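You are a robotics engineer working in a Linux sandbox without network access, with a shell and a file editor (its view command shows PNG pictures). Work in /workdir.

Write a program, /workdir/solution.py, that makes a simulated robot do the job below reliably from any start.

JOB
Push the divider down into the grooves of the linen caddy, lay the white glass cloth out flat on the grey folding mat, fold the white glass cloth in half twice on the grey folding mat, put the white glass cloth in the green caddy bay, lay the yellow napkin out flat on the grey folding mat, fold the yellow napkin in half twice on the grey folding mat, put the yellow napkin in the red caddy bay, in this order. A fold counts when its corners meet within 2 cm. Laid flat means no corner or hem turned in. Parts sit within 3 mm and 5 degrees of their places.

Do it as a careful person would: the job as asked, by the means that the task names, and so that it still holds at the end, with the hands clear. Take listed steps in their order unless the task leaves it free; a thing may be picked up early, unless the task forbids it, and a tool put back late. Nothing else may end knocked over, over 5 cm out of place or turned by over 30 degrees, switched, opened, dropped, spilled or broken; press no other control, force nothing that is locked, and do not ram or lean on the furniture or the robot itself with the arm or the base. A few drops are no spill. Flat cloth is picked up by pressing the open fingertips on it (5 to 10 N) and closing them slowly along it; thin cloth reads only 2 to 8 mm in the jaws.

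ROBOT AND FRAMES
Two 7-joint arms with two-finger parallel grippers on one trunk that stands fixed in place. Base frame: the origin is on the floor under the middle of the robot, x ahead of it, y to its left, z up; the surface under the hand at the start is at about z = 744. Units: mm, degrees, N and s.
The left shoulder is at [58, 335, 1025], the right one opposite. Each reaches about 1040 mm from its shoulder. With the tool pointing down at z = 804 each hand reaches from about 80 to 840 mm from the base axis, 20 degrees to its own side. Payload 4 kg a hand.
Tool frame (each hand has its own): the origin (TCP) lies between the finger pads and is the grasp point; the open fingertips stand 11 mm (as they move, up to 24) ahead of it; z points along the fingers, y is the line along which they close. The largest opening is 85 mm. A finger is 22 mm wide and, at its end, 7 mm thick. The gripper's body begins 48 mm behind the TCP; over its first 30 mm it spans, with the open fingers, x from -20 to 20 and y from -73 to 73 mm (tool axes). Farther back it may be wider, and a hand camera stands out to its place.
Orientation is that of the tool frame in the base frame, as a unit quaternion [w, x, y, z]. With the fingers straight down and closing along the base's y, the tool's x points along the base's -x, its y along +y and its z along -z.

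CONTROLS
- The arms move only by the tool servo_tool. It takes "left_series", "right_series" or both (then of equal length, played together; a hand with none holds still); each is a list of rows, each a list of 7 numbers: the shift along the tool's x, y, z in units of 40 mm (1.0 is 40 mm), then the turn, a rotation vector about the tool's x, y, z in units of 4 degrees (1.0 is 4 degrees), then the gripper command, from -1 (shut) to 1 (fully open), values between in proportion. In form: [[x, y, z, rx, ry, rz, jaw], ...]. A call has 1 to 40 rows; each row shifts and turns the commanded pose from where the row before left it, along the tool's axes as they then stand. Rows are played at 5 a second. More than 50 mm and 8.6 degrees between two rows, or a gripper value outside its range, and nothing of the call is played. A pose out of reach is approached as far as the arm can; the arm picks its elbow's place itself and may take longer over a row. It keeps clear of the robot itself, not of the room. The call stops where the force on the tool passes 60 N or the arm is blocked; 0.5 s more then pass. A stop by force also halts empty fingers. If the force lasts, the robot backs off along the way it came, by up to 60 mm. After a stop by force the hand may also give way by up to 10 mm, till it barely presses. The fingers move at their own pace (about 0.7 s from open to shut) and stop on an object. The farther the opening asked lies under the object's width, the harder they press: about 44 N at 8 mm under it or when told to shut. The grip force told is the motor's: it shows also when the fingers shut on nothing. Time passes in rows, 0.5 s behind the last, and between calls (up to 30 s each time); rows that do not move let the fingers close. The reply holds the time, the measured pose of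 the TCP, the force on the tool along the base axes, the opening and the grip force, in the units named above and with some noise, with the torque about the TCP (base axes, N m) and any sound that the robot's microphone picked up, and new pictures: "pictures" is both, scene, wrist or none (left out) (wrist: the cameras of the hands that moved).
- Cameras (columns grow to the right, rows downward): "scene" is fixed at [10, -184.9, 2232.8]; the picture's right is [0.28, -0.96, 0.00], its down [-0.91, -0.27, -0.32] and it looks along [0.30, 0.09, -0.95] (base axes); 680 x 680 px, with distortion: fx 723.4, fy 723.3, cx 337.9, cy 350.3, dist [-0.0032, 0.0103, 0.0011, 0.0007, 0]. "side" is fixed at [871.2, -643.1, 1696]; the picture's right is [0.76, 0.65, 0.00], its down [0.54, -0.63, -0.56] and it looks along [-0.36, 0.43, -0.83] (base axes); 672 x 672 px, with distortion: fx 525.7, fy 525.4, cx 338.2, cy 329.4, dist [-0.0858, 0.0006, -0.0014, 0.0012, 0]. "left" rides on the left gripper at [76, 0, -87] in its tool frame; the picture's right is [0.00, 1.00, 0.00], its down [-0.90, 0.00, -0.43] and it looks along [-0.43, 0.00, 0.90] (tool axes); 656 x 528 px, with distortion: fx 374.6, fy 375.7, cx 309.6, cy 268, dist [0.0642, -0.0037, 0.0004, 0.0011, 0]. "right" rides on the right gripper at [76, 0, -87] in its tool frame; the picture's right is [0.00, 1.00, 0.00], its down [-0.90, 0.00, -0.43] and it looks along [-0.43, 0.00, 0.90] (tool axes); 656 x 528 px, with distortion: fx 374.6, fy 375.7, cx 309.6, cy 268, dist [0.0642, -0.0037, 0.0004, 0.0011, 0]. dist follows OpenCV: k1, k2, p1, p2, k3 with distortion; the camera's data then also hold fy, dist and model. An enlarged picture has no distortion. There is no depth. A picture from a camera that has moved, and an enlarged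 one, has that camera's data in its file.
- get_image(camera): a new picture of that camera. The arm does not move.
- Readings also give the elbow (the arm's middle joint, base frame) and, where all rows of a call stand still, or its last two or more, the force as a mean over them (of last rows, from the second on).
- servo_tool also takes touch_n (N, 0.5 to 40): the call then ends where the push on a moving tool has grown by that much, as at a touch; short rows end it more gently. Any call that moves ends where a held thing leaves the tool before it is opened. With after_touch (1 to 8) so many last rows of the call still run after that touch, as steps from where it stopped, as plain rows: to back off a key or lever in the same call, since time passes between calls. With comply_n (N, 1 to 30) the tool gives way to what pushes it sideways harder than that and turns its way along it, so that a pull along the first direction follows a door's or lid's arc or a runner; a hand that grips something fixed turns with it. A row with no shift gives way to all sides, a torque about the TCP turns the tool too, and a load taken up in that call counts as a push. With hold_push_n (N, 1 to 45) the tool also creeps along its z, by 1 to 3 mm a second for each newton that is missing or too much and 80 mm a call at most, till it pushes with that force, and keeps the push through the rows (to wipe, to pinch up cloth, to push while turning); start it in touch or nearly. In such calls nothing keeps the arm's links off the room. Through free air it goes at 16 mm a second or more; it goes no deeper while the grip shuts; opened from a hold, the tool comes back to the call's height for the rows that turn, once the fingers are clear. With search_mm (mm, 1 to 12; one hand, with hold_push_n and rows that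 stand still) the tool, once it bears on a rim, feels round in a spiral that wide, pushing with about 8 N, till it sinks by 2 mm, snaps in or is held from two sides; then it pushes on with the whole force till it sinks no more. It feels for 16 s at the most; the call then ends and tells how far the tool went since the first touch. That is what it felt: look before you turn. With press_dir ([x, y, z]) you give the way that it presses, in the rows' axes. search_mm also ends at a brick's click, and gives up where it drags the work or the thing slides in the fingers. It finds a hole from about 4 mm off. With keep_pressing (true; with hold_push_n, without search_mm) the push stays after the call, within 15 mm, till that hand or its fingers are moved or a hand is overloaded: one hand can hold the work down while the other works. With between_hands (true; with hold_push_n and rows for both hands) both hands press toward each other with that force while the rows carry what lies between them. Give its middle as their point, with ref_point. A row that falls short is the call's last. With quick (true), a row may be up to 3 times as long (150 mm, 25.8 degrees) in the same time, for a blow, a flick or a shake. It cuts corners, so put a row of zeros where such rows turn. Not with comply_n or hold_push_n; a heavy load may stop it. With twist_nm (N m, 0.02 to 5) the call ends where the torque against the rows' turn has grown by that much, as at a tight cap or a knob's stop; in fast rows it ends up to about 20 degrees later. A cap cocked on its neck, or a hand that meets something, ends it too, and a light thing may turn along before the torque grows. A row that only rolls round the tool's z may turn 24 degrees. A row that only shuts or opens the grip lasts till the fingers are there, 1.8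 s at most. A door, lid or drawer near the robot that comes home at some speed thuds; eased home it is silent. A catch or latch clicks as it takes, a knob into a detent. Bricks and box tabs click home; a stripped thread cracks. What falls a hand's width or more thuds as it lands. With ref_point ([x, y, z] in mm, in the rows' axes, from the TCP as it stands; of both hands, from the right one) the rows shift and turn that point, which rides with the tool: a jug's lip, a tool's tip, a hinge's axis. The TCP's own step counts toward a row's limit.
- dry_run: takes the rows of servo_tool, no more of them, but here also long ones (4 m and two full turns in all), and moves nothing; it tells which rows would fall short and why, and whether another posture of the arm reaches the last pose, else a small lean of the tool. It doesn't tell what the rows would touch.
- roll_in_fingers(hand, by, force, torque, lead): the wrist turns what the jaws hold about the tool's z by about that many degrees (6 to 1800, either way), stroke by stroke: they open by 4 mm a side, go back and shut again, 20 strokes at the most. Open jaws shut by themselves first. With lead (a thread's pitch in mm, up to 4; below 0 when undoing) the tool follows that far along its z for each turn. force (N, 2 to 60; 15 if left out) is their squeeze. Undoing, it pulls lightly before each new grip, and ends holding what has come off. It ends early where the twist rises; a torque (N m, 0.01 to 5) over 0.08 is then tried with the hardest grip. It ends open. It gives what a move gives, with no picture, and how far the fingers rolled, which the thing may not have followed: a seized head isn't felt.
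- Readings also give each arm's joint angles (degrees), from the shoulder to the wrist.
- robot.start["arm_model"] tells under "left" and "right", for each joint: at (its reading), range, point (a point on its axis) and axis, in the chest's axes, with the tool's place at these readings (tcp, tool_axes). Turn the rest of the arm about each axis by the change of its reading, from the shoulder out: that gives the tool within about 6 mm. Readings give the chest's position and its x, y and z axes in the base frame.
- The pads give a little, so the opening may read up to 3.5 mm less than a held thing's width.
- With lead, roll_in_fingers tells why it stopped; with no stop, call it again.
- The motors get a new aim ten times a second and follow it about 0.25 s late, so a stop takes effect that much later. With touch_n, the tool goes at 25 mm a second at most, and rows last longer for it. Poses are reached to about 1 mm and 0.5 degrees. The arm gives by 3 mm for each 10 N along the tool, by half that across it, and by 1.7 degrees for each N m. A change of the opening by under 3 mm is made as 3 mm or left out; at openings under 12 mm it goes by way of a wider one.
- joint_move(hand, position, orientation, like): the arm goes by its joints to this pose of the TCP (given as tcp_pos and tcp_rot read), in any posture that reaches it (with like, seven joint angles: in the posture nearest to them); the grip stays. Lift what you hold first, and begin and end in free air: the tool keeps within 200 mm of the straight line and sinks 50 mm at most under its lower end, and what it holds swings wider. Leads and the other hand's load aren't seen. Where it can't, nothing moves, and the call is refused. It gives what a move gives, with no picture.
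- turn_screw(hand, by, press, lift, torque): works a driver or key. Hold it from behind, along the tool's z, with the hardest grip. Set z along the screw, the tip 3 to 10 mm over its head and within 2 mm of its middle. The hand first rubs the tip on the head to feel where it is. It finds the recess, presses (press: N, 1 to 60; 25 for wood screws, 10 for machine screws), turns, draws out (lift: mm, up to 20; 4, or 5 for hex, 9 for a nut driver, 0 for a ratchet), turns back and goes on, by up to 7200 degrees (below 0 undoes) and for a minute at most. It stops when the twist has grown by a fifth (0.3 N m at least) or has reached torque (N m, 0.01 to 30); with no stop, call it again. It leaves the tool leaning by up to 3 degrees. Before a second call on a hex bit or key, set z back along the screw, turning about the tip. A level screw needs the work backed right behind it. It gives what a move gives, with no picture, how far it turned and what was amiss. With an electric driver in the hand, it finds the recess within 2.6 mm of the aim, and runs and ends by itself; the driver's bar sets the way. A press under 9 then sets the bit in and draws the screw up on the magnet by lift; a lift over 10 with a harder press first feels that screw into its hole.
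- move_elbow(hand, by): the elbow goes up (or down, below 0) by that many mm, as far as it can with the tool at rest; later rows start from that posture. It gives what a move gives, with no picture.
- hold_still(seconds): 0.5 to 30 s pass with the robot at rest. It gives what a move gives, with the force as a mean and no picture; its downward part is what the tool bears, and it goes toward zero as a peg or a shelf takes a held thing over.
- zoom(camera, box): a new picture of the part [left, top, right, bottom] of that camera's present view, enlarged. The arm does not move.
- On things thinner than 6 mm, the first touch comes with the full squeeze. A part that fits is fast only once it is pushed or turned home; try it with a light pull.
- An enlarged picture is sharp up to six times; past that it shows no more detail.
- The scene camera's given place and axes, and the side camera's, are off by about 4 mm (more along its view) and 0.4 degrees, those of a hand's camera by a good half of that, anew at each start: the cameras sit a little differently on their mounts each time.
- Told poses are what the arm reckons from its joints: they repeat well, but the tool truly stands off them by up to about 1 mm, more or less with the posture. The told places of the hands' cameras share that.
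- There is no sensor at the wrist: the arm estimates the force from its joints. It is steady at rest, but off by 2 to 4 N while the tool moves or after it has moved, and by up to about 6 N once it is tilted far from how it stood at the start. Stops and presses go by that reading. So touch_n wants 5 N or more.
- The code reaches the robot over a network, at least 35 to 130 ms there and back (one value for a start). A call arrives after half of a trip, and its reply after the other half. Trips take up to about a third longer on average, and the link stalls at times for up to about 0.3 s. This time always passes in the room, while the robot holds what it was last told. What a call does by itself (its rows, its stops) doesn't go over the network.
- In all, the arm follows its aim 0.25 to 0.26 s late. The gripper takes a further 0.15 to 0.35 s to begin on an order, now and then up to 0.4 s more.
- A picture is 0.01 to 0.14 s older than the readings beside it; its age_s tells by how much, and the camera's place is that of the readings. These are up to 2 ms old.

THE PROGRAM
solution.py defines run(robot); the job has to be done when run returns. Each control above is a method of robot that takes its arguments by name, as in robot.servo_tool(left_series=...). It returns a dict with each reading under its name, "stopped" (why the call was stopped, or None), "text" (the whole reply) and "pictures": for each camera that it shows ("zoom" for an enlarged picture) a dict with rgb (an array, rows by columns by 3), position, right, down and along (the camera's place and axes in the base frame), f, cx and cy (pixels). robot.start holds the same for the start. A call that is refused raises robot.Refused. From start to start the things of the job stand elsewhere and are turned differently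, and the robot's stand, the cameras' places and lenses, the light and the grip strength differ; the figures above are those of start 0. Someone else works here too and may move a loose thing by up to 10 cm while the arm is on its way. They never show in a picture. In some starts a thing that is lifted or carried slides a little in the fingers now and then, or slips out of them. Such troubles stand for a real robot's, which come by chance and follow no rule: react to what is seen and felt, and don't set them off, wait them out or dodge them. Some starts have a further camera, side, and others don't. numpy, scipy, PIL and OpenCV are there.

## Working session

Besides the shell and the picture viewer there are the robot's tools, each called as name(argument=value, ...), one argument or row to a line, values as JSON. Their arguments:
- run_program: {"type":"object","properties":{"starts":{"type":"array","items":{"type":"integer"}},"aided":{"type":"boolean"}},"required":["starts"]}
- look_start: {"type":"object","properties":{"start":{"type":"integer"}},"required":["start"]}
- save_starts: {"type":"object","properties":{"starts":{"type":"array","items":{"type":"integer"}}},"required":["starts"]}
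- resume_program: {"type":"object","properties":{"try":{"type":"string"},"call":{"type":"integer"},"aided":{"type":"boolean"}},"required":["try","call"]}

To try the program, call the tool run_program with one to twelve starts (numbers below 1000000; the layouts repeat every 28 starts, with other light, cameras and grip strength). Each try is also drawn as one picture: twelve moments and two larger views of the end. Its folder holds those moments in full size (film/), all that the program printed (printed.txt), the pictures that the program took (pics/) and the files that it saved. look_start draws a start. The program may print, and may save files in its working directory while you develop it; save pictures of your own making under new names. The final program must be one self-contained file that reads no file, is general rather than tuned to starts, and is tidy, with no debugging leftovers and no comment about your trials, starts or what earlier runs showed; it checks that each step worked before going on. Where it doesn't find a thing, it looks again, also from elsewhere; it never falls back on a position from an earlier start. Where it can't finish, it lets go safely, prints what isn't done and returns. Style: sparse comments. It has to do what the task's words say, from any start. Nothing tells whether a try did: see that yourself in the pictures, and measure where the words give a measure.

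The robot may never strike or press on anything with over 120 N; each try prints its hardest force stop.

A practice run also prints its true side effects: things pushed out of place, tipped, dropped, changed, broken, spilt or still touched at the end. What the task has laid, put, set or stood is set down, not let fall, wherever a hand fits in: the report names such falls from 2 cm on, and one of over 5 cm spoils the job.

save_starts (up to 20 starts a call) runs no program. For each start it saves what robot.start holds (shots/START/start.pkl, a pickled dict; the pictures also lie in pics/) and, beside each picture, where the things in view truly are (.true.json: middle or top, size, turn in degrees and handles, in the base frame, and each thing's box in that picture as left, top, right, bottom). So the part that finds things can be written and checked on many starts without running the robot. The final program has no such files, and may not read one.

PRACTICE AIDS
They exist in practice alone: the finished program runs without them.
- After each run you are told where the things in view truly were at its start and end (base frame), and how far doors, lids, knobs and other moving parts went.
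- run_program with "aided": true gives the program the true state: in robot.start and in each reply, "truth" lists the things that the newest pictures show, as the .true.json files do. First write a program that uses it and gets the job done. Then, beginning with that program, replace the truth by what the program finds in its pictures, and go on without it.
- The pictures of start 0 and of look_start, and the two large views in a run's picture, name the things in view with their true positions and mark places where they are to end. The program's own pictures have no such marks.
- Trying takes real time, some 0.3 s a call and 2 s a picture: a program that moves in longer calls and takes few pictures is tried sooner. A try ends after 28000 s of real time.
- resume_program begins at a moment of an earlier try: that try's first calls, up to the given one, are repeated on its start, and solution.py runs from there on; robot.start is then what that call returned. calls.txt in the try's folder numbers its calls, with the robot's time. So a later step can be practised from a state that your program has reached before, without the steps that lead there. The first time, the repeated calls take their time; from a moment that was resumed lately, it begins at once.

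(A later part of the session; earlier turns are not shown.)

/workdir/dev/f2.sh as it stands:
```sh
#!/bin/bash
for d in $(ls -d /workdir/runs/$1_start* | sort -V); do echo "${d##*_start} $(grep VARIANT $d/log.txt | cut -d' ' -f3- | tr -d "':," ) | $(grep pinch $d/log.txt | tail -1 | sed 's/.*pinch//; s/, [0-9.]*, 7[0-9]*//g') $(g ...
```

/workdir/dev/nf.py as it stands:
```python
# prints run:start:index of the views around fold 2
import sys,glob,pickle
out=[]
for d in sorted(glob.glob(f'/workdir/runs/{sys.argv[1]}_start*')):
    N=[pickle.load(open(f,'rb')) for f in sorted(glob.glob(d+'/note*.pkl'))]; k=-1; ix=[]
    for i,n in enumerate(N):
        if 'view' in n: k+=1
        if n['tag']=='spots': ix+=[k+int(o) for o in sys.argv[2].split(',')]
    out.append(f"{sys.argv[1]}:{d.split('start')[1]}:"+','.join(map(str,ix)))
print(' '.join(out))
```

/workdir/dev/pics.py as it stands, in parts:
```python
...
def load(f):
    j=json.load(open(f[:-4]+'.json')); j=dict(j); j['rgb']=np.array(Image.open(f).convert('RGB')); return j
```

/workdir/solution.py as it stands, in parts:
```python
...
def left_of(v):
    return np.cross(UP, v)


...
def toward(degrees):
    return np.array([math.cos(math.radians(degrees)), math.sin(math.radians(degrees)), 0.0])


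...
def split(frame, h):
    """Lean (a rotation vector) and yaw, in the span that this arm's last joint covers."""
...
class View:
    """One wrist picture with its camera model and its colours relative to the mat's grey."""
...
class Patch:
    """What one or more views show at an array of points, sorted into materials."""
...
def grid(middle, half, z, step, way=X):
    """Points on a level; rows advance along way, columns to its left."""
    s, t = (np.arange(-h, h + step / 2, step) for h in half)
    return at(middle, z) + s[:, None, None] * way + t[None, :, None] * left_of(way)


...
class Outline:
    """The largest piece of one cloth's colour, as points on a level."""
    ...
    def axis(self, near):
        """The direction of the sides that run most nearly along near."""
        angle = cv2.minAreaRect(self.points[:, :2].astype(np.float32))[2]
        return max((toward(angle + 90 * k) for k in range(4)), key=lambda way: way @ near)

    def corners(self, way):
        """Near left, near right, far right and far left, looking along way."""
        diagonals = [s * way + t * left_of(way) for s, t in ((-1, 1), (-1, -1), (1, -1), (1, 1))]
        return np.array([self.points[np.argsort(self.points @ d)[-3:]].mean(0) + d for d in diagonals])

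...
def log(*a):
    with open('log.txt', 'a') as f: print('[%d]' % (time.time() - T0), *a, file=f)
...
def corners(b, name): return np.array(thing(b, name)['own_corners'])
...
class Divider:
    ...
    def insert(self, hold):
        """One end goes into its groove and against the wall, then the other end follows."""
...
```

run_program(
  starts=[11,39,67,95,123,151,179,207,235,263,291,319],
  aided=true,
)

```text
start 11: the program ran to its end; ended at 148 s after 44 calls; force stops 0; side effects: none; picture: runs/050_start11/film.png
truly, at the start (base frame, mm): linen caddy middle [528.0, -486.0, 761.0], turned -80.0 degrees; divider middle [715.0, -19.0, 781.0], turned -75.0 degrees; white glass cloth middle [453.0, 321.0, 741.0], its own corners [[297.0, 499.0, 741.0], [320.0, 139.0, 741.0], [600.0, 148.0, 741.0], [576.0, 509.0, 741.0]], 100% lying open; grey folding mat top [485.0, -95.0, 744.0], turned -90.0 degrees; green caddy bay top [429.0, -503.0, 747.0], turned -80.0 degrees; yellow napkin middle [661.0, 326.0, 740.0], its own corners [[515.0, 493.0, 741.0], [495.0, 192.0, 741.0], [798.0, 166.0, 741.0], [817.0, 468.0, 742.0]], 100% lying open; red caddy bay top [626.0, -469.0, 747.0], turned -80.0 degrees; slotted rest middle [715.0, -19.0, 752.0], turned -75.0 degrees
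truly, at the end (base frame, mm): linen caddy middle [528.0, -486.0, 761.0], turned -80.0 degrees; divider middle [715.0, -19.0, 781.0], turned -75.0 degrees; white glass cloth middle [462.0, -65.0, 749.0], its own corners [[385.0, 21.0, 748.0], [388.0, 3.0, 745.0], [390.0, 12.0, 746.0], [384.0, 14.0, 748.0]], 27% lying open; grey folding mat top [485.0, -95.0, 744.0], turned -90.0 degrees; green caddy bay top [429.0, -503.0, 747.0], turned -80.0 degrees; yellow napkin middle [661.0, 326.0, 740.0], its own corners [[515.0, 493.0, 741.0], [495.0, 192.0, 741.0], [798.0, 166.0, 741.0], [817.0, 468.0, 742.0]], 100% lying open; red caddy bay top [626.0, -469.0, 747.0], turned -80.0 degrees; slotted rest middle [715.0, -19.0, 752.0], turned -75.0 degrees

start 39: the program ran to its end; ended at 147 s after 43 calls; force stops 0; side effects: none; picture: runs/050_start39/film.png
truly, at the start (base frame, mm): linen caddy middle [528.0, -486.0, 761.0], turned -80.0 degrees; divider middle [715.0, -19.0, 781.0], turned -75.0 degrees; white glass cloth middle [453.0, 321.0, 741.0], its own corners [[297.0, 499.0, 741.0], [320.0, 139.0, 741.0], [600.0, 148.0, 741.0], [576.0, 509.0, 741.0]], 100% lying open; grey folding mat top [485.0, -95.0, 744.0], turned -90.0 degrees; green caddy bay top [429.0, -503.0, 747.0], turned -80.0 degrees; yellow napkin middle [661.0, 326.0, 740.0], its own corners [[515.0, 493.0, 741.0], [495.0, 192.0, 741.0], [798.0, 166.0, 741.0], [817.0, 468.0, 742.0]], 100% lying open; red caddy bay top [626.0, -469.0, 747.0], turned -80.0 degrees; slotted rest middle [715.0, -19.0, 752.0], turned -75.0 degrees
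truly, at the end (base frame, mm): linen caddy middle [528.0, -486.0, 761.0], turned -80.0 degrees; divider middle [715.0, -19.0, 781.0], turned -75.0 degrees; white glass cloth middle [461.0, -68.0, 750.0], its own corners [[389.0, 21.0, 745.0], [383.0, -9.0, 745.0], [389.0, 8.0, 745.0], [383.0, 11.0, 747.0]], 28% lying open; grey folding mat top [485.0, -95.0, 744.0], turned -90.0 degrees; green caddy bay top [429.0, -503.0, 747.0], turned -80.0 degrees; yellow napkin middle [661.0, 326.0, 740.0], its own corners [[515.0, 493.0, 741.0], [495.0, 191.0, 741.0], [798.0, 166.0, 741.0], [817.0, 468.0, 742.0]], 100% lying open; red caddy bay top [626.0, -469.0, 747.0], turned -80.0 degrees; slotted rest middle [715.0, -19.0, 752.0], turned -75.0 degrees

start 67: the program ran to its end; ended at 155 s after 49 calls; force stops 0; side effects: none; picture: runs/050_start67/film.png
truly, at the start (base frame, mm): linen caddy middle [528.0, -486.0, 761.0], turned -80.0 degrees; divider middle [715.0, -19.0, 781.0], turned -75.0 degrees; white glass cloth middle [453.0, 321.0, 741.0], its own corners [[297.0, 499.0, 741.0], [320.0, 139.0, 741.0], [600.0, 148.0, 741.0], [576.0, 509.0, 741.0]], 100% lying open; grey folding mat top [485.0, -95.0, 744.0], turned -90.0 degrees; green caddy bay top [429.0, -503.0, 747.0], turned -80.0 degrees; yellow napkin middle [661.0, 326.0, 740.0], its own corners [[515.0, 493.0, 741.0], [495.0, 192.0, 741.0], [798.0, 166.0, 741.0], [817.0, 468.0, 742.0]], 100% lying open; red caddy bay top [626.0, -469.0, 747.0], turned -80.0 degrees; slotted rest middle [715.0, -19.0, 752.0], turned -75.0 degrees
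truly, at the end (base frame, mm): linen caddy middle [528.0, -486.0, 761.0], turned -80.0 degrees; divider middle [715.0, -19.0, 781.0], turned -75.0 degrees; white glass cloth middle [463.0, -66.0, 749.0], its own corners [[373.0, 9.0, 745.0], [385.0, 2.0, 745.0], [387.0, 7.0, 747.0], [390.0, 9.0, 748.0]], 27% lying open; grey folding mat top [485.0, -95.0, 744.0], turned -90.0 degrees; green caddy bay top [429.0, -503.0, 747.0], turned -80.0 degrees; yellow napkin middle [661.0, 326.0, 740.0], its own corners [[515.0, 493.0, 741.0], [495.0, 192.0, 741.0], [798.0, 166.0, 741.0], [817.0, 468.0, 742.0]], 100% lying open; red caddy bay top [626.0, -469.0, 747.0], turned -80.0 degrees; slotted rest middle [715.0, -19.0, 752.0], turned -75.0 degrees

start 95: the program ran to its end; ended at 153 s after 51 calls; force stops 0; side effects: none; picture: runs/050_start95/film.png
truly, at the start (base frame, mm): linen caddy middle [528.0, -486.0, 761.0], turned -80.0 degrees; divider middle [715.0, -19.0, 781.0], turned -75.0 degrees; white glass cloth middle [453.0, 321.0, 741.0], its own corners [[297.0, 499.0, 741.0], [320.0, 139.0, 741.0], [600.0, 148.0, 741.0], [576.0, 509.0, 741.0]], 100% lying open; grey folding mat top [485.0, -95.0, 744.0], turned -90.0 degrees; green caddy bay top [429.0, -503.0, 747.0], turned -80.0 degrees; yellow napkin middle [661.0, 326.0, 740.0], its own corners [[515.0, 493.0, 741.0], [495.0, 192.0, 741.0], [798.0, 166.0, 741.0], [817.0, 468.0, 742.0]], 100% lying open; red caddy bay top [626.0, -469.0, 747.0], turned -80.0 degrees; slotted rest middle [715.0, -19.0, 752.0], turned -75.0 degrees
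truly, at the end (base frame, mm): linen caddy middle [528.0, -486.0, 761.0], turned -80.0 degrees; divider middle [715.0, -19.0, 781.0], turned -75.0 degrees; white glass cloth middle [500.0, -56.0, 758.0], its own corners [[418.0, 22.0, 745.0], [480.0, 20.0, 745.0], [499.0, 50.0, 745.0], [462.0, 43.0, 745.0]], 24% lying open; grey folding mat top [485.0, -95.0, 744.0], turned -90.0 degrees; green caddy bay top [429.0, -503.0, 747.0], turned -80.0 degrees; yellow napkin middle [661.0, 326.0, 740.0], its own corners [[515.0, 493.0, 741.0], [495.0, 192.0, 741.0], [798.0, 166.0, 741.0], [817.0, 468.0, 742.0]], 100% lying open; red caddy bay top [626.0, -469.0, 747.0], turned -80.0 degrees; slotted rest middle [715.0, -19.0, 752.0], turned -75.0 degrees

start 123: the program ran to its end; ended at 129 s after 38 calls; force stops 0; side effects: none; picture: runs/050_start123/film.png
truly, at the start (base frame, mm): linen caddy middle [528.0, -486.0, 761.0], turned -80.0 degrees; divider middle [715.0, -19.0, 781.0], turned -75.0 degrees; white glass cloth middle [453.0, 321.0, 741.0], its own corners [[297.0, 499.0, 741.0], [320.0, 139.0, 741.0], [600.0, 148.0, 741.0], [576.0, 509.0, 741.0]], 100% lying open; grey folding mat top [485.0, -95.0, 744.0], turned -90.0 degrees; green caddy bay top [429.0, -503.0, 747.0], turned -80.0 degrees; yellow napkin middle [661.0, 326.0, 740.0], its own corners [[515.0, 493.0, 741.0], [495.0, 192.0, 741.0], [798.0, 166.0, 741.0], [817.0, 468.0, 742.0]], 100% lying open; red caddy bay top [626.0, -469.0, 747.0], turned -80.0 degrees; leaflet middle [864.0, -378.0, 873.0], turned -91.0 degrees; slotted rest middle [715.0, -19.0, 752.0], turned -75.0 degrees
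truly, at the end (base frame, mm): linen caddy middle [528.0, -486.0, 761.0], turned -80.0 degrees; divider middle [715.0, -19.0, 781.0], turned -75.0 degrees; white glass cloth middle [455.0, -79.0, 753.0], its own corners [[381.0, 6.0, 747.0], [367.0, -31.0, 745.0], [377.0, 0.0, 745.0], [389.0, 1.0, 747.0]], 27% lying open; grey folding mat top [485.0, -95.0, 744.0], turned -90.0 degrees; green caddy bay top [429.0, -503.0, 747.0], turned -80.0 degrees; yellow napkin middle [661.0, 326.0, 740.0], its own corners [[515.0, 493.0, 741.0], [495.0, 192.0, 741.0], [798.0, 166.0, 741.0], [817.0, 468.0, 742.0]], 100% lying open; red caddy bay top [626.0, -469.0, 747.0], turned -80.0 degrees; slotted rest middle [715.0, -19.0, 752.0], turned -75.0 degrees

start 151: the program ran to its end; ended at 140 s after 44 calls; force stops 0; side effects: none; picture: runs/050_start151/film.png
truly, at the start (base frame, mm): linen caddy middle [528.0, -486.0, 761.0], turned -80.0 degrees; divider middle [715.0, -19.0, 781.0], turned -75.0 degrees; white glass cloth middle [453.0, 321.0, 741.0], its own corners [[297.0, 499.0, 741.0], [320.0, 139.0, 741.0], [600.0, 148.0, 741.0], [576.0, 509.0, 741.0]], 100% lying open; grey folding mat top [485.0, -95.0, 744.0], turned -90.0 degrees; green caddy bay top [429.0, -503.0, 747.0], turned -80.0 degrees; yellow napkin middle [661.0, 326.0, 740.0], its own corners [[515.0, 493.0, 741.0], [495.0, 192.0, 741.0], [798.0, 166.0, 741.0], [817.0, 468.0, 742.0]], 100% lying open; red caddy bay top [626.0, -469.0, 747.0], turned -80.0 degrees; slotted rest middle [715.0, -19.0, 752.0], turned -75.0 degrees; leaflet middle [864.0, -378.0, 873.0], turned -91.0 degrees
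truly, at the end (base frame, mm): linen caddy middle [528.0, -486.0, 761.0], turned -80.0 degrees; divider middle [715.0, -19.0, 781.0], turned -75.0 degrees; white glass cloth middle [427.0, -62.0, 752.0], its own corners [[318.0, -28.0, 746.0], [328.0, -51.0, 745.0], [318.0, -34.0, 745.0], [365.0, 16.0, 758.0]], 28% lying open; grey folding mat top [485.0, -95.0, 744.0], turned -90.0 degrees; green caddy bay top [429.0, -503.0, 747.0], turned -80.0 degrees; yellow napkin middle [661.0, 326.0, 740.0], its own corners [[515.0, 493.0, 741.0], [495.0, 192.0, 741.0], [798.0, 166.0, 741.0], [817.0, 468.0, 742.0]], 100% lying open; red caddy bay top [626.0, -469.0, 747.0], turned -80.0 degrees; slotted rest middle [715.0, -19.0, 752.0], turned -75.0 degrees

start 179: the program ran to its end; ended at 144 s after 44 calls; force stops 0; side effects: none; picture: runs/050_start179/film.png
truly, at the start (base frame, mm): linen caddy middle [528.0, -486.0, 761.0], turned -80.0 degrees; divider middle [715.0, -20.0, 781.0], turned -75.0 degrees; white glass cloth middle [453.0, 321.0, 741.0], its own corners [[297.0, 499.0, 741.0], [320.0, 139.0, 741.0], [600.0, 148.0, 741.0], [576.0, 508.0, 741.0]], 100% lying open; grey folding mat top [485.0, -95.0, 744.0], turned -90.0 degrees; green caddy bay top [429.0, -503.0, 747.0], turned -80.0 degrees; yellow napkin middle [661.0, 326.0, 740.0], its own corners [[515.0, 493.0, 741.0], [495.0, 191.0, 741.0], [798.0, 166.0, 741.0], [817.0, 467.0, 742.0]], 100% lying open; red caddy bay top [626.0, -469.0, 747.0], turned -80.0 degrees; slotted rest middle [715.0, -20.0, 752.0], turned -75.0 degrees; leaflet middle [864.0, -379.0, 873.0], turned -91.0 degrees
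truly, at the end (base frame, mm): linen caddy middle [528.0, -486.0, 761.0], turned -80.0 degrees; divider middle [715.0, -20.0, 781.0], turned -75.0 degrees; white glass cloth middle [466.0, -76.0, 751.0], its own corners [[416.0, 20.0, 745.0], [380.0, -21.0, 745.0], [406.0, 9.0, 745.0], [396.0, 10.0, 747.0]], 27% lying open; grey folding mat top [485.0, -95.0, 744.0], turned -90.0 degrees; green caddy bay top [429.0, -503.0, 747.0], turned -80.0 degrees; yellow napkin middle [661.0, 326.0, 740.0], its own corners [[515.0, 493.0, 741.0], [495.0, 191.0, 741.0], [798.0, 166.0, 741.0], [817.0, 467.0, 742.0]], 100% lying open; red caddy bay top [626.0, -469.0, 747.0], turned -80.0 degrees; slotted rest middle [715.0, -20.0, 752.0], turned -75.0 degrees

start 207: the program ran to its end; ended at 131 s after 38 calls; force stops 0; side effects: none; picture: runs/050_start207/film.png
truly, at the start (base frame, mm): linen caddy middle [528.0, -486.0, 761.0], turned -80.0 degrees; divider middle [715.0, -19.0, 781.0], turned -75.0 degrees; white glass cloth middle [453.0, 321.0, 741.0], its own corners [[297.0, 499.0, 741.0], [320.0, 139.0, 741.0], [600.0, 148.0, 741.0], [576.0, 509.0, 741.0]], 100% lying open; grey folding mat top [485.0, -95.0, 744.0], turned -90.0 degrees; green caddy bay top [429.0, -503.0, 747.0], turned -80.0 degrees; yellow napkin middle [661.0, 326.0, 740.0], its own corners [[515.0, 493.0, 741.0], [495.0, 192.0, 741.0], [798.0, 166.0, 741.0], [817.0, 468.0, 742.0]], 100% lying open; red caddy bay top [626.0, -469.0, 747.0], turned -80.0 degrees; slotted rest middle [715.0, -19.0, 752.0], turned -75.0 degrees; leaflet middle [864.0, -378.0, 873.0], turned -91.0 degrees
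truly, at the end (base frame, mm): linen caddy middle [528.0, -486.0, 761.0], turned -80.0 degrees; divider middle [715.0, -19.0, 781.0], turned -75.0 degrees; white glass cloth middle [461.0, -70.0, 749.0], its own corners [[371.0, 4.0, 745.0], [384.0, -7.0, 745.0], [385.0, 4.0, 747.0], [389.0, 7.0, 748.0]], 27% lying open; grey folding mat top [485.0, -95.0, 744.0], turned -90.0 degrees; green caddy bay top [429.0, -503.0, 747.0], turned -80.0 degrees; yellow napkin middle [661.0, 326.0, 740.0], its own corners [[515.0, 493.0, 741.0], [495.0, 192.0, 741.0], [798.0, 166.0, 741.0], [817.0, 468.0, 742.0]], 100% lying open; red caddy bay top [626.0, -469.0, 747.0], turned -80.0 degrees; slotted rest middle [715.0, -19.0, 752.0], turned -75.0 degrees

start 235: the program ran to its end; ended at 147 s after 44 calls; force stops 0; side effects: none; picture: runs/050_start235/film.png
truly, at the start (base frame, mm): linen caddy middle [528.0, -486.0, 761.0], turned -80.0 degrees; divider middle [715.0, -19.0, 781.0], turned -75.0 degrees; white glass cloth middle [453.0, 321.0, 741.0], its own corners [[297.0, 499.0, 741.0], [320.0, 139.0, 741.0], [600.0, 148.0, 741.0], [576.0, 509.0, 741.0]], 100% lying open; grey folding mat top [485.0, -95.0, 744.0], turned -90.0 degrees; green caddy bay top [429.0, -503.0, 747.0], turned -80.0 degrees; yellow napkin middle [661.0, 326.0, 740.0], its own corners [[515.0, 493.0, 741.0], [495.0, 192.0, 741.0], [798.0, 166.0, 741.0], [817.0, 468.0, 742.0]], 100% lying open; red caddy bay top [626.0, -469.0, 747.0], turned -80.0 degrees; slotted rest middle [715.0, -19.0, 752.0], turned -75.0 degrees; leaflet middle [864.0, -378.0, 873.0], turned -91.0 degrees
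truly, at the end (base frame, mm): linen caddy middle [528.0, -486.0, 761.0], turned -80.0 degrees; divider middle [715.0, -19.0, 781.0], turned -75.0 degrees; white glass cloth middle [457.0, -67.0, 750.0], its own corners [[387.0, 30.0, 745.0], [379.0, -12.0, 745.0], [386.0, 7.0, 745.0], [378.0, 10.0, 747.0]], 28% lying open; grey folding mat top [485.0, -95.0, 744.0], turned -90.0 degrees; green caddy bay top [429.0, -503.0, 747.0], turned -80.0 degrees; yellow napkin middle [661.0, 326.0, 740.0], its own corners [[515.0, 493.0, 741.0], [495.0, 191.0, 741.0], [798.0, 166.0, 741.0], [817.0, 468.0, 742.0]], 100% lying open; red caddy bay top [626.0, -469.0, 747.0], turned -80.0 degrees; slotted rest middle [715.0, -19.0, 752.0], turned -75.0 degrees

start 263: the program ran to its end; ended at 155 s after 49 calls; force stops 0; side effects: none; picture: runs/050_start263/film.png
truly, at the start (base frame, mm): linen caddy middle [528.0, -486.0, 761.0], turned -80.0 degrees; divider middle [715.0, -19.0, 781.0], turned -75.0 degrees; white glass cloth middle [453.0, 321.0, 741.0], its own corners [[297.0, 499.0, 741.0], [320.0, 139.0, 741.0], [600.0, 148.0, 741.0], [576.0, 509.0, 741.0]], 100% lying open; grey folding mat top [485.0, -95.0, 744.0], turned -90.0 degrees; green caddy bay top [429.0, -503.0, 747.0], turned -80.0 degrees; yellow napkin middle [661.0, 326.0, 740.0], its own corners [[515.0, 493.0, 741.0], [495.0, 192.0, 741.0], [798.0, 166.0, 741.0], [817.0, 468.0, 742.0]], 100% lying open; red caddy bay top [626.0, -469.0, 747.0], turned -80.0 degrees; slotted rest middle [715.0, -19.0, 752.0], turned -75.0 degrees
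truly, at the end (base frame, mm): linen caddy middle [528.0, -486.0, 761.0], turned -80.0 degrees; divider middle [715.0, -19.0, 781.0], turned -75.0 degrees; white glass cloth middle [456.0, -75.0, 749.0], its own corners [[366.0, 2.0, 746.0], [383.0, -6.0, 745.0], [386.0, -1.0, 746.0], [380.0, 1.0, 747.0]], 27% lying open; grey folding mat top [485.0, -95.0, 744.0], turned -90.0 degrees; green caddy bay top [429.0, -503.0, 747.0], turned -80.0 degrees; yellow napkin middle [661.0, 326.0, 740.0], its own corners [[515.0, 493.0, 741.0], [495.0, 192.0, 741.0], [798.0, 166.0, 741.0], [817.0, 468.0, 742.0]], 100% lying open; red caddy bay top [626.0, -469.0, 747.0], turned -80.0 degrees; slotted rest middle [715.0, -19.0, 752.0], turned -75.0 degrees

start 291: the program ran to its end; ended at 145 s after 44 calls; force stops 0; side effects: none; picture: runs/050_start291/film.png
truly, at the start (base frame, mm): linen caddy middle [528.0, -486.0, 761.0], turned -80.0 degrees; divider middle [715.0, -19.0, 781.0], turned -75.0 degrees; white glass cloth middle [453.0, 321.0, 741.0], its own corners [[297.0, 499.0, 741.0], [320.0, 139.0, 741.0], [600.0, 148.0, 741.0], [576.0, 509.0, 741.0]], 100% lying open; grey folding mat top [485.0, -95.0, 744.0], turned -90.0 degrees; green caddy bay top [429.0, -503.0, 747.0], turned -80.0 degrees; yellow napkin middle [661.0, 326.0, 740.0], its own corners [[515.0, 493.0, 741.0], [495.0, 192.0, 741.0], [798.0, 166.0, 741.0], [817.0, 468.0, 742.0]], 100% lying open; red caddy bay top [626.0, -469.0, 747.0], turned -80.0 degrees; slotted rest middle [715.0, -19.0, 752.0], turned -75.0 degrees
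truly, at the end (base frame, mm): linen caddy middle [528.0, -486.0, 761.0], turned -80.0 degrees; divider middle [715.0, -19.0, 781.0], turned -75.0 degrees; white glass cloth middle [464.0, -68.0, 750.0], its own corners [[374.0, 12.0, 745.0], [380.0, -10.0, 745.0], [403.0, 15.0, 745.0], [397.0, 14.0, 747.0]], 26% lying open; grey folding mat top [485.0, -95.0, 744.0], turned -90.0 degrees; green caddy bay top [429.0, -503.0, 747.0], turned -80.0 degrees; yellow napkin middle [661.0, 326.0, 740.0], its own corners [[515.0, 493.0, 741.0], [495.0, 192.0, 741.0], [798.0, 166.0, 741.0], [817.0, 468.0, 742.0]], 100% lying open; red caddy bay top [626.0, -469.0, 747.0], turned -80.0 degrees; slotted rest middle [715.0, -19.0, 752.0], turned -75.0 degrees

start 319: the program ran to its end; ended at 143 s after 44 calls; force stops 0; side effects: none; picture: runs/050_start319/film.png
truly, at the start (base frame, mm): linen caddy middle [528.0, -486.0, 761.0], turned -80.0 degrees; divider middle [715.0, -19.0, 781.0], turned -75.0 degrees; white glass cloth middle [453.0, 321.0, 741.0], its own corners [[297.0, 499.0, 741.0], [320.0, 139.0, 741.0], [600.0, 148.0, 741.0], [576.0, 509.0, 741.0]], 100% lying open; grey folding mat top [485.0, -95.0, 744.0], turned -90.0 degrees; green caddy bay top [429.0, -503.0, 747.0], turned -80.0 degrees; yellow napkin middle [661.0, 326.0, 740.0], its own corners [[515.0, 493.0, 741.0], [495.0, 192.0, 741.0], [798.0, 166.0, 741.0], [817.0, 468.0, 742.0]], 100% lying open; red caddy bay top [626.0, -469.0, 747.0], turned -80.0 degrees; slotted rest middle [715.0, -19.0, 752.0], turned -75.0 degrees
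truly, at the end (base frame, mm): linen caddy middle [528.0, -486.0, 761.0], turned -80.0 degrees; divider middle [715.0, -19.0, 781.0], turned -75.0 degrees; white glass cloth middle [459.0, -72.0, 750.0], its own corners [[372.0, 8.0, 745.0], [387.0, -9.0, 745.0], [385.0, 6.0, 745.0], [387.0, 7.0, 747.0]], 27% lying open; grey folding mat top [485.0, -95.0, 744.0], turned -90.0 degrees; green caddy bay top [429.0, -503.0, 747.0], turned -80.0 degrees; yellow napkin middle [661.0, 326.0, 740.0], its own corners [[515.0, 493.0, 741.0], [495.0, 192.0, 741.0], [798.0, 166.0, 741.0], [817.0, 468.0, 742.0]], 100% lying open; red caddy bay top [626.0, -469.0, 747.0], turned -80.0 degrees; slotted rest middle [715.0, -19.0, 752.0], turned -75.0 degrees
```

```bash
cd /workdir && dev/f2.sh 050; python3 dev/np.py 4 400 135 $(python3 dev/nf.py 050 1)
```

```text
11 {e_off -5 gap 6} |  [(1.9), (2.7)]  gapL [5 9] gapR [2 12]  [[120 2] [-13 -2]] hb [49 53 51 53] | a [9 -10 -1 2] b [0 1 -3 2] SPREAD 18 [270]   !! 113.5 stopped in row 4 (right hand): the held thing left the tool; th
39 {e_off -5 swing 6} |  [(6.5), (2.3)]  gapL [6 8] gapR [2 13]  [[121 2] [-11 -1]] hb [52 59 54 57] | a [12 -16 0 4] b [-6 7 -3 2] SPREAD 31 [322]   SHORT {'left': [-1, 0, -15]} [([466, 140, 951], [-3, 32, -41, 90, 18, 69
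67 {cut 9} |  [(2.5), (5.6)]  gapL [12 3] gapR [1 8]  [[121 1] [-11 -1]] hb [54 49 43 39] | a [5 -5 -1 1] b [10 0 -3 -7] SPREAD 17 [350]   SHORT {'left': [-1, 2, -14], 'right': [2, -1, -11]} [([464, 140, 952], [
95 {cut 9 gap 6} |  [(7.7), (4.3)]  gapL [10 3] gapR [-1 7]  [[121 2] [-14 0]] hb [36 51 53 30] | a [1 -17 7 10] b [48 -11 -37 0] SPREAD 86 [329]   !! 124.9 stopped in row 3 (right hand): the held thing left the tool; th
123 {e_lean 12 slide 0} |  [(8.0), (3.6)]  gapL [5 10] gapR [4 10]  [[118 3] [2 4]] hb [54 76 63 48] | a [11 -22 6 4] b [-5 17 0 -12] SPREAD 40 [291]   SHORT {'left': [0, 2, -14]} [([462, 136, 952], [9, 28, -23, 90, 8, 67, -
151 {e_lean 12 slide 0 cut 9} |  [(0.0), (5.6)]  gapL [10 6] gapR [1 3]  [[122 1] [5 0]] hb [80 79 79 49] | a [0 -25 -6 31] b [15 11 16 -42] SPREAD 78 [303]   !! 115.0 stopped in row 4 (left hand): the held thing left the tool; the
179 {e_off -5 s_off -3} |  [(7.6), (3.9)]  gapL [3 7] gapR [2 11]  [[120 1] [-12 0]] hb [38 66 50 59] | a [11 -20 3 6] b [-20 25 -7 2] SPREAD 55 [331]   SHORT {'left': [1, 1, -16], 'right': [1, -1, -13]} [([464, 140, 950], [7
207 {slide 0 e_in 4} |  [(2.4), (2.4)]  gapL [4 11] gapR [5 10]  [[121 3] [-16 4]] hb [64 58 55 45] | a [5 -9 1 3] b [10 0 -3 -8] SPREAD 18 [278]   SHORT {'left': [-2, 1, -15]} [([465, 140, 951], [8, 28, -23, 90, 8, 67, 
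235 {gap 12} |  [(3.0), (3.0)]  gapL [5 10] gapR [3 13]  [[119 4] [-15 5]] hb [51 67 62 62] | a [20 -19 -3 2] b [-9 8 -3 4] SPREAD 43 [333]   SHORT {'left': [-1, 3, -15]} [([469, 143, 951], [6, 29, -26, 89, 10, 68,
263 {cut 9 swing 6} |  [(5.6), (5.2)]  gapL [8 4] gapR [1 8]  [[119 6] [-13 4]] hb [58 40 37 43] | a [6 -6 -2 2] b [12 -3 -7 -2] SPREAD 20 [362]   SHORT {'left': [-1, 2, -15], 'right': [0, 1, -12]} [([457, 134, 951], [6
291 {e_off -5 gap -10} |  [(6.7), (6.7)]  gapL [3 11] gapR [5 14]  [[119 2] [-14 -3]] hb [64 58 41 42] | a [8 -15 3 4] b [13 13 -16 -10] SPREAD 34 [322]   SHORT {'left': [0, 1, -15], 'right': [1, -1, -12]} [([460, 138, 951], [7
319 {s_in 20} |  [(6.1), (4.7)]  gapL [4 9] gapR [3 11]  [[112 3] [-12 4]] hb [57 50 55 45] | a [7 -13 2 3] b [9 -1 -3 -5] SPREAD 23 [313]   SHORT {'left': [-1, 0, -13], 'right': [-1, 0, -12]} [([457, 137, 953], [
```

```bash
cd /workdir && cat dev/np.py dev/nf.py && cat > dev/sp.py <<'E'
import sys, glob, pickle, re, numpy as np
sys.path.insert(0,'/workdir')
from solution import *
for run in sys.argv[1:]:
  for d in sorted(glob.glob(f'/workdir/runs/{run}_start*'), key=lambda s:int(s.split('start')[1])):
    N=[pickle.load(open(f,'rb')) for f in sorted(glob.glob(d+'/note*.pkl'))]
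    L=open(d+'/log.txt').read()
    for i,n in enumerate(N):
        if n['tag']!='spots': continue
        s=N[i-1]; S,E=n['extra'][:2]; v=View(s['view']['picture'],s['view']['mount'],s['view']['grey'])
        o=Outline(Patch([v],grid(s['near'],(230,230),746,0.7)),s['colour']); line=o.axis(toward(14)); way=-left_of(line); K=o.corners(line)
        f=[m for m in N[i:] if m['tag']=='see'][0]; C=f['C']; G=(C-C.mean(0))@np.array([-f['way'],-left_of(f['way'])]).T
        C0=n['C']
        print(d[-12:], n['colour'][0], 'S-mid %.1f'%((S-(K[2]+K[3])/2)@way), 'len %.0f'%((K[2]-K[3])@way), 'S-outer %.1f'%((S-(C0[0]+C0[1])/2)@way), 'E-inner %.1f'%((E-(C0[2]+C0[3])/2)@way), 'Ein %.1f'%((E-(C0[2]+C0[3])/2)@line),
              re.findall(r'pinch (.*)',L)[-1], 'fan %.0f'%((G[0,1]+G[3,1]-G[1,1]-G[2,1])/2), 'ofan %.0f'%(G[0,1]-G[1,1]), 'oa %.0f'%(G[0,0]-G[1,0]))
E
python3 dev/sp.py 049 050
```

```text
# np.py COLS SIZE half run:start:i,j ... rectified note views -> pics/m.png
import sys,glob,pickle; sys.path.insert(0,'/workdir')
from solution import *
from PIL import Image, ImageDraw
cols,size,half=int(sys.argv[1]),int(sys.argv[2]),float(sys.argv[3]); tiles=[]
for a in sys.argv[4:]:
    run,s,ix=a.split(':')
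    N=[pickle.load(open(f,'rb')) for f in sorted(glob.glob(f'/workdir/runs/{run}_start{s}/note*.pkl'))]
    N=[n for n in N if 'view' in n]
    for i in ([int(i) for i in ix.split(',')] if ix else range(len(N))):
        if not -len(N)<=i<len(N): continue
        n=N[i]; v=View(n['view']['picture'],n['view']['mount'],n['view']['grey']); c=np.array(n['t']['centre'],float); z=float(n['points'][0,2]) if len(n['points']) else 745
        st=2*half/size; G=grid(c,(half,half),z,st)[::-1,::-1]
        px=v.pixels(G).astype(np.float32); im=cv2.remap(np.asarray(n['view']['picture']['rgb']),px[...,0],px[...,1],cv2.INTER_CUBIC).astype(float)
        im=np.clip(im*235/np.percentile(im,99.5),0,255).astype(np.uint8)
        I_=Image.fromarray(im[:size,:size]); d=ImageDraw.Draw(I_)
        for k,p in enumerate(n['C']):
            x,y=(c[1]+half-p[1])/st,(c[0]+half-p[0])/st; d.ellipse([x-2,y-2,x+2,y+2],fill=['red','lime','cyan','magenta'][k])
        d.text((3,3),f'{s}:{i}',fill='red'); tiles.append(I_)
M=Image.new('RGB',(cols*size,-(-len(tiles)//cols)*size))
for k,t in enumerate(tiles): M.paste(t,(k%cols*size,k//cols*size))
M.save('/workdir/pics/m.png')
# prints run:start:index of the views around fold 2
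import sys,glob,pickle
out=[]
for d in sorted(glob.glob(f'/workdir/runs/{sys.argv[1]}_start*')):
    N=[pickle.load(open(f,'rb')) for f in sorted(glob.glob(d+'/note*.pkl'))]; k=-1; ix=[]
    for i,n in enumerate(N):
        if 'view' in n: k+=1
        if n['tag']=='spots': ix+=[k+int(o) for o in sys.argv[2].split(',')]
    out.append(f"{sys.argv[1]}:{d.split('start')[1]}:"+','.join(map(str,ix)))
print(' '.join(out))
/049_start11 w S-mid -0.7 len 363 S-outer 7.0 E-inner -1.5 Ein -13.8 [(3.5, 8.2, 746), (3.2, 5.1, 746)] fan 3 ofan 6 oa 9
/049_start39 w S-mid -2.0 len 365 S-outer 8.8 E-inner -1.3 Ein -11.9 [(2.3, 22.5, 745), (2.3, 23.0, 746)] fan -0 ofan 2 oa 20
/049_start67 w S-mid 0.3 len 365 S-outer 6.9 E-inner -1.6 Ein -14.3 [(2.5, 7.6, 746), (4.0, 4.6, 746)] fan 5 ofan 3 oa 16
/049_start95 w S-mid -0.0 len 368 S-outer 8.2 E-inner -1.7 Ein -14.5 [(4.1, 11.5, 746), (3.1, 11.1, 745)] fan -3 ofan -2 oa 17
049_start123 w S-mid -1.5 len 367 S-outer 8.9 E-inner -1.4 Ein -13.8 [(8.0, 26.1, 746), (2.8, 7.3, 746)] fan 7 ofan 2 oa 51
049_start151 w S-mid -0.6 len 367 S-outer 8.6 E-inner -1.6 Ein -13.1 [(2.4, 22.0, 746), (6.5, 7.8, 745)] fan 7 ofan 9 oa 17
049_start179 w S-mid -1.7 len 368 S-outer 9.4 E-inner -0.4 Ein -12.5 [(2.8, 5.6, 746), (3.9, 4.8, 746)] fan 2 ofan 8 oa 15
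049_start207 w S-mid -0.6 len 370 S-outer 9.0 E-inner -0.9 Ein -16.9 [(1.9, 26.9, 746), (6.8, 8.4, 746)] fan 6 ofan 11 oa 22
049_start235 w S-mid -0.3 len 366 S-outer 11.0 E-inner -0.5 Ein -14.6 [(2.3, 13.6, 746), (3.4, 6.8, 746)] fan 4 ofan -2 oa 23
049_start263 w S-mid 0.3 len 370 S-outer 11.9 E-inner 2.2 Ein -15.6 [(6.8, 10.3, 746), (5.6, 7.3, 745)] fan 13 ofan 16 oa 15
049_start291 w S-mid -1.4 len 368 S-outer 7.9 E-inner -3.5 Ein -15.4 [(8.4, 22.3, 746), (6.1, 5.1, 746)] fan -11 ofan -5 oa 31
049_start319 w S-mid -1.5 len 366 S-outer 7.9 E-inner -1.4 Ein -13.8 [(2.2, 27.7, 746), (5.0, 6.6, 746)] fan 4 ofan 8 oa 17
/050_start11 w S-mid -1.2 len 368 S-outer 8.3 E-inner -7.3 Ein -14.4 [(1.9, 26.9, 746), (2.7, 7.1, 746)] fan 2 ofan -1 oa 18
/050_start39 w S-mid -2.2 len 364 S-outer 8.7 E-inner -6.3 Ein -13.1 [(6.5, 10.0, 745), (2.3, 23.2, 746)] fan -4 ofan -13 oa 28
/050_start67 w S-mid 1.0 len 367 S-outer 3.9 E-inner -3.6 Ein -14.4 [(2.5, 13.2, 746), (5.6, 6.1, 746)] fan 3 ofan 10 oa 10
/050_start95 w S-mid 0.1 len 367 S-outer 4.4 E-inner -2.1 Ein -16.1 [(7.7, 20.3, 746), (4.3, 5.3, 745)] fan 48 ofan 59 oa 18
050_start123 w S-mid -1.1 len 369 S-outer 8.6 E-inner -1.6 Ein -0.6 [(8.0, 16.6, 746), (3.6, 27.0, 747)] fan -17 ofan -22 oa 33
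050_start151 w S-mid 0.8 len 367 S-outer 4.6 E-inner -2.0 Ein 1.9 [(0.0, 17.9, 746), (5.6, 13.7, 748)] fan -27 ofan 4 oa 25
050_start179 w S-mid -4.5 len 366 S-outer 6.3 E-inner -4.4 Ein -13.8 [(7.6, 37.3, 746), (3.9, 8.5, 745)] fan -18 ofan -45 oa 31
050_start207 w S-mid -1.3 len 370 S-outer 9.2 E-inner -1.7 Ein -18.3 [(2.4, 26.4, 746), (2.4, 26.9, 746)] fan 3 ofan 10 oa 14
050_start235 w S-mid -2.6 len 363 S-outer 10.8 E-inner -1.1 Ein -16.7 [(3.0, 14.0, 746), (3.0, 8.5, 745)] fan -5 ofan -18 oa 39
050_start263 w S-mid 0.3 len 368 S-outer 9.4 E-inner 1.4 Ein -15.4 [(5.6, 9.3, 746), (5.2, 7.1, 745)] fan 10 ofan 15 oa 12
050_start291 w S-mid -2.1 len 368 S-outer 8.2 E-inner -9.4 Ein -16.3 [(6.7, 9.9, 746), (6.7, 8.2, 745)] fan 3 ofan 0 oa 23
050_start319 w S-mid -1.4 len 367 S-outer 8.8 E-inner -1.4 Ein -13.2 [(6.1, 16.5, 746), (4.7, 7.5, 746)] fan 4 ofan 11 oa 20
```

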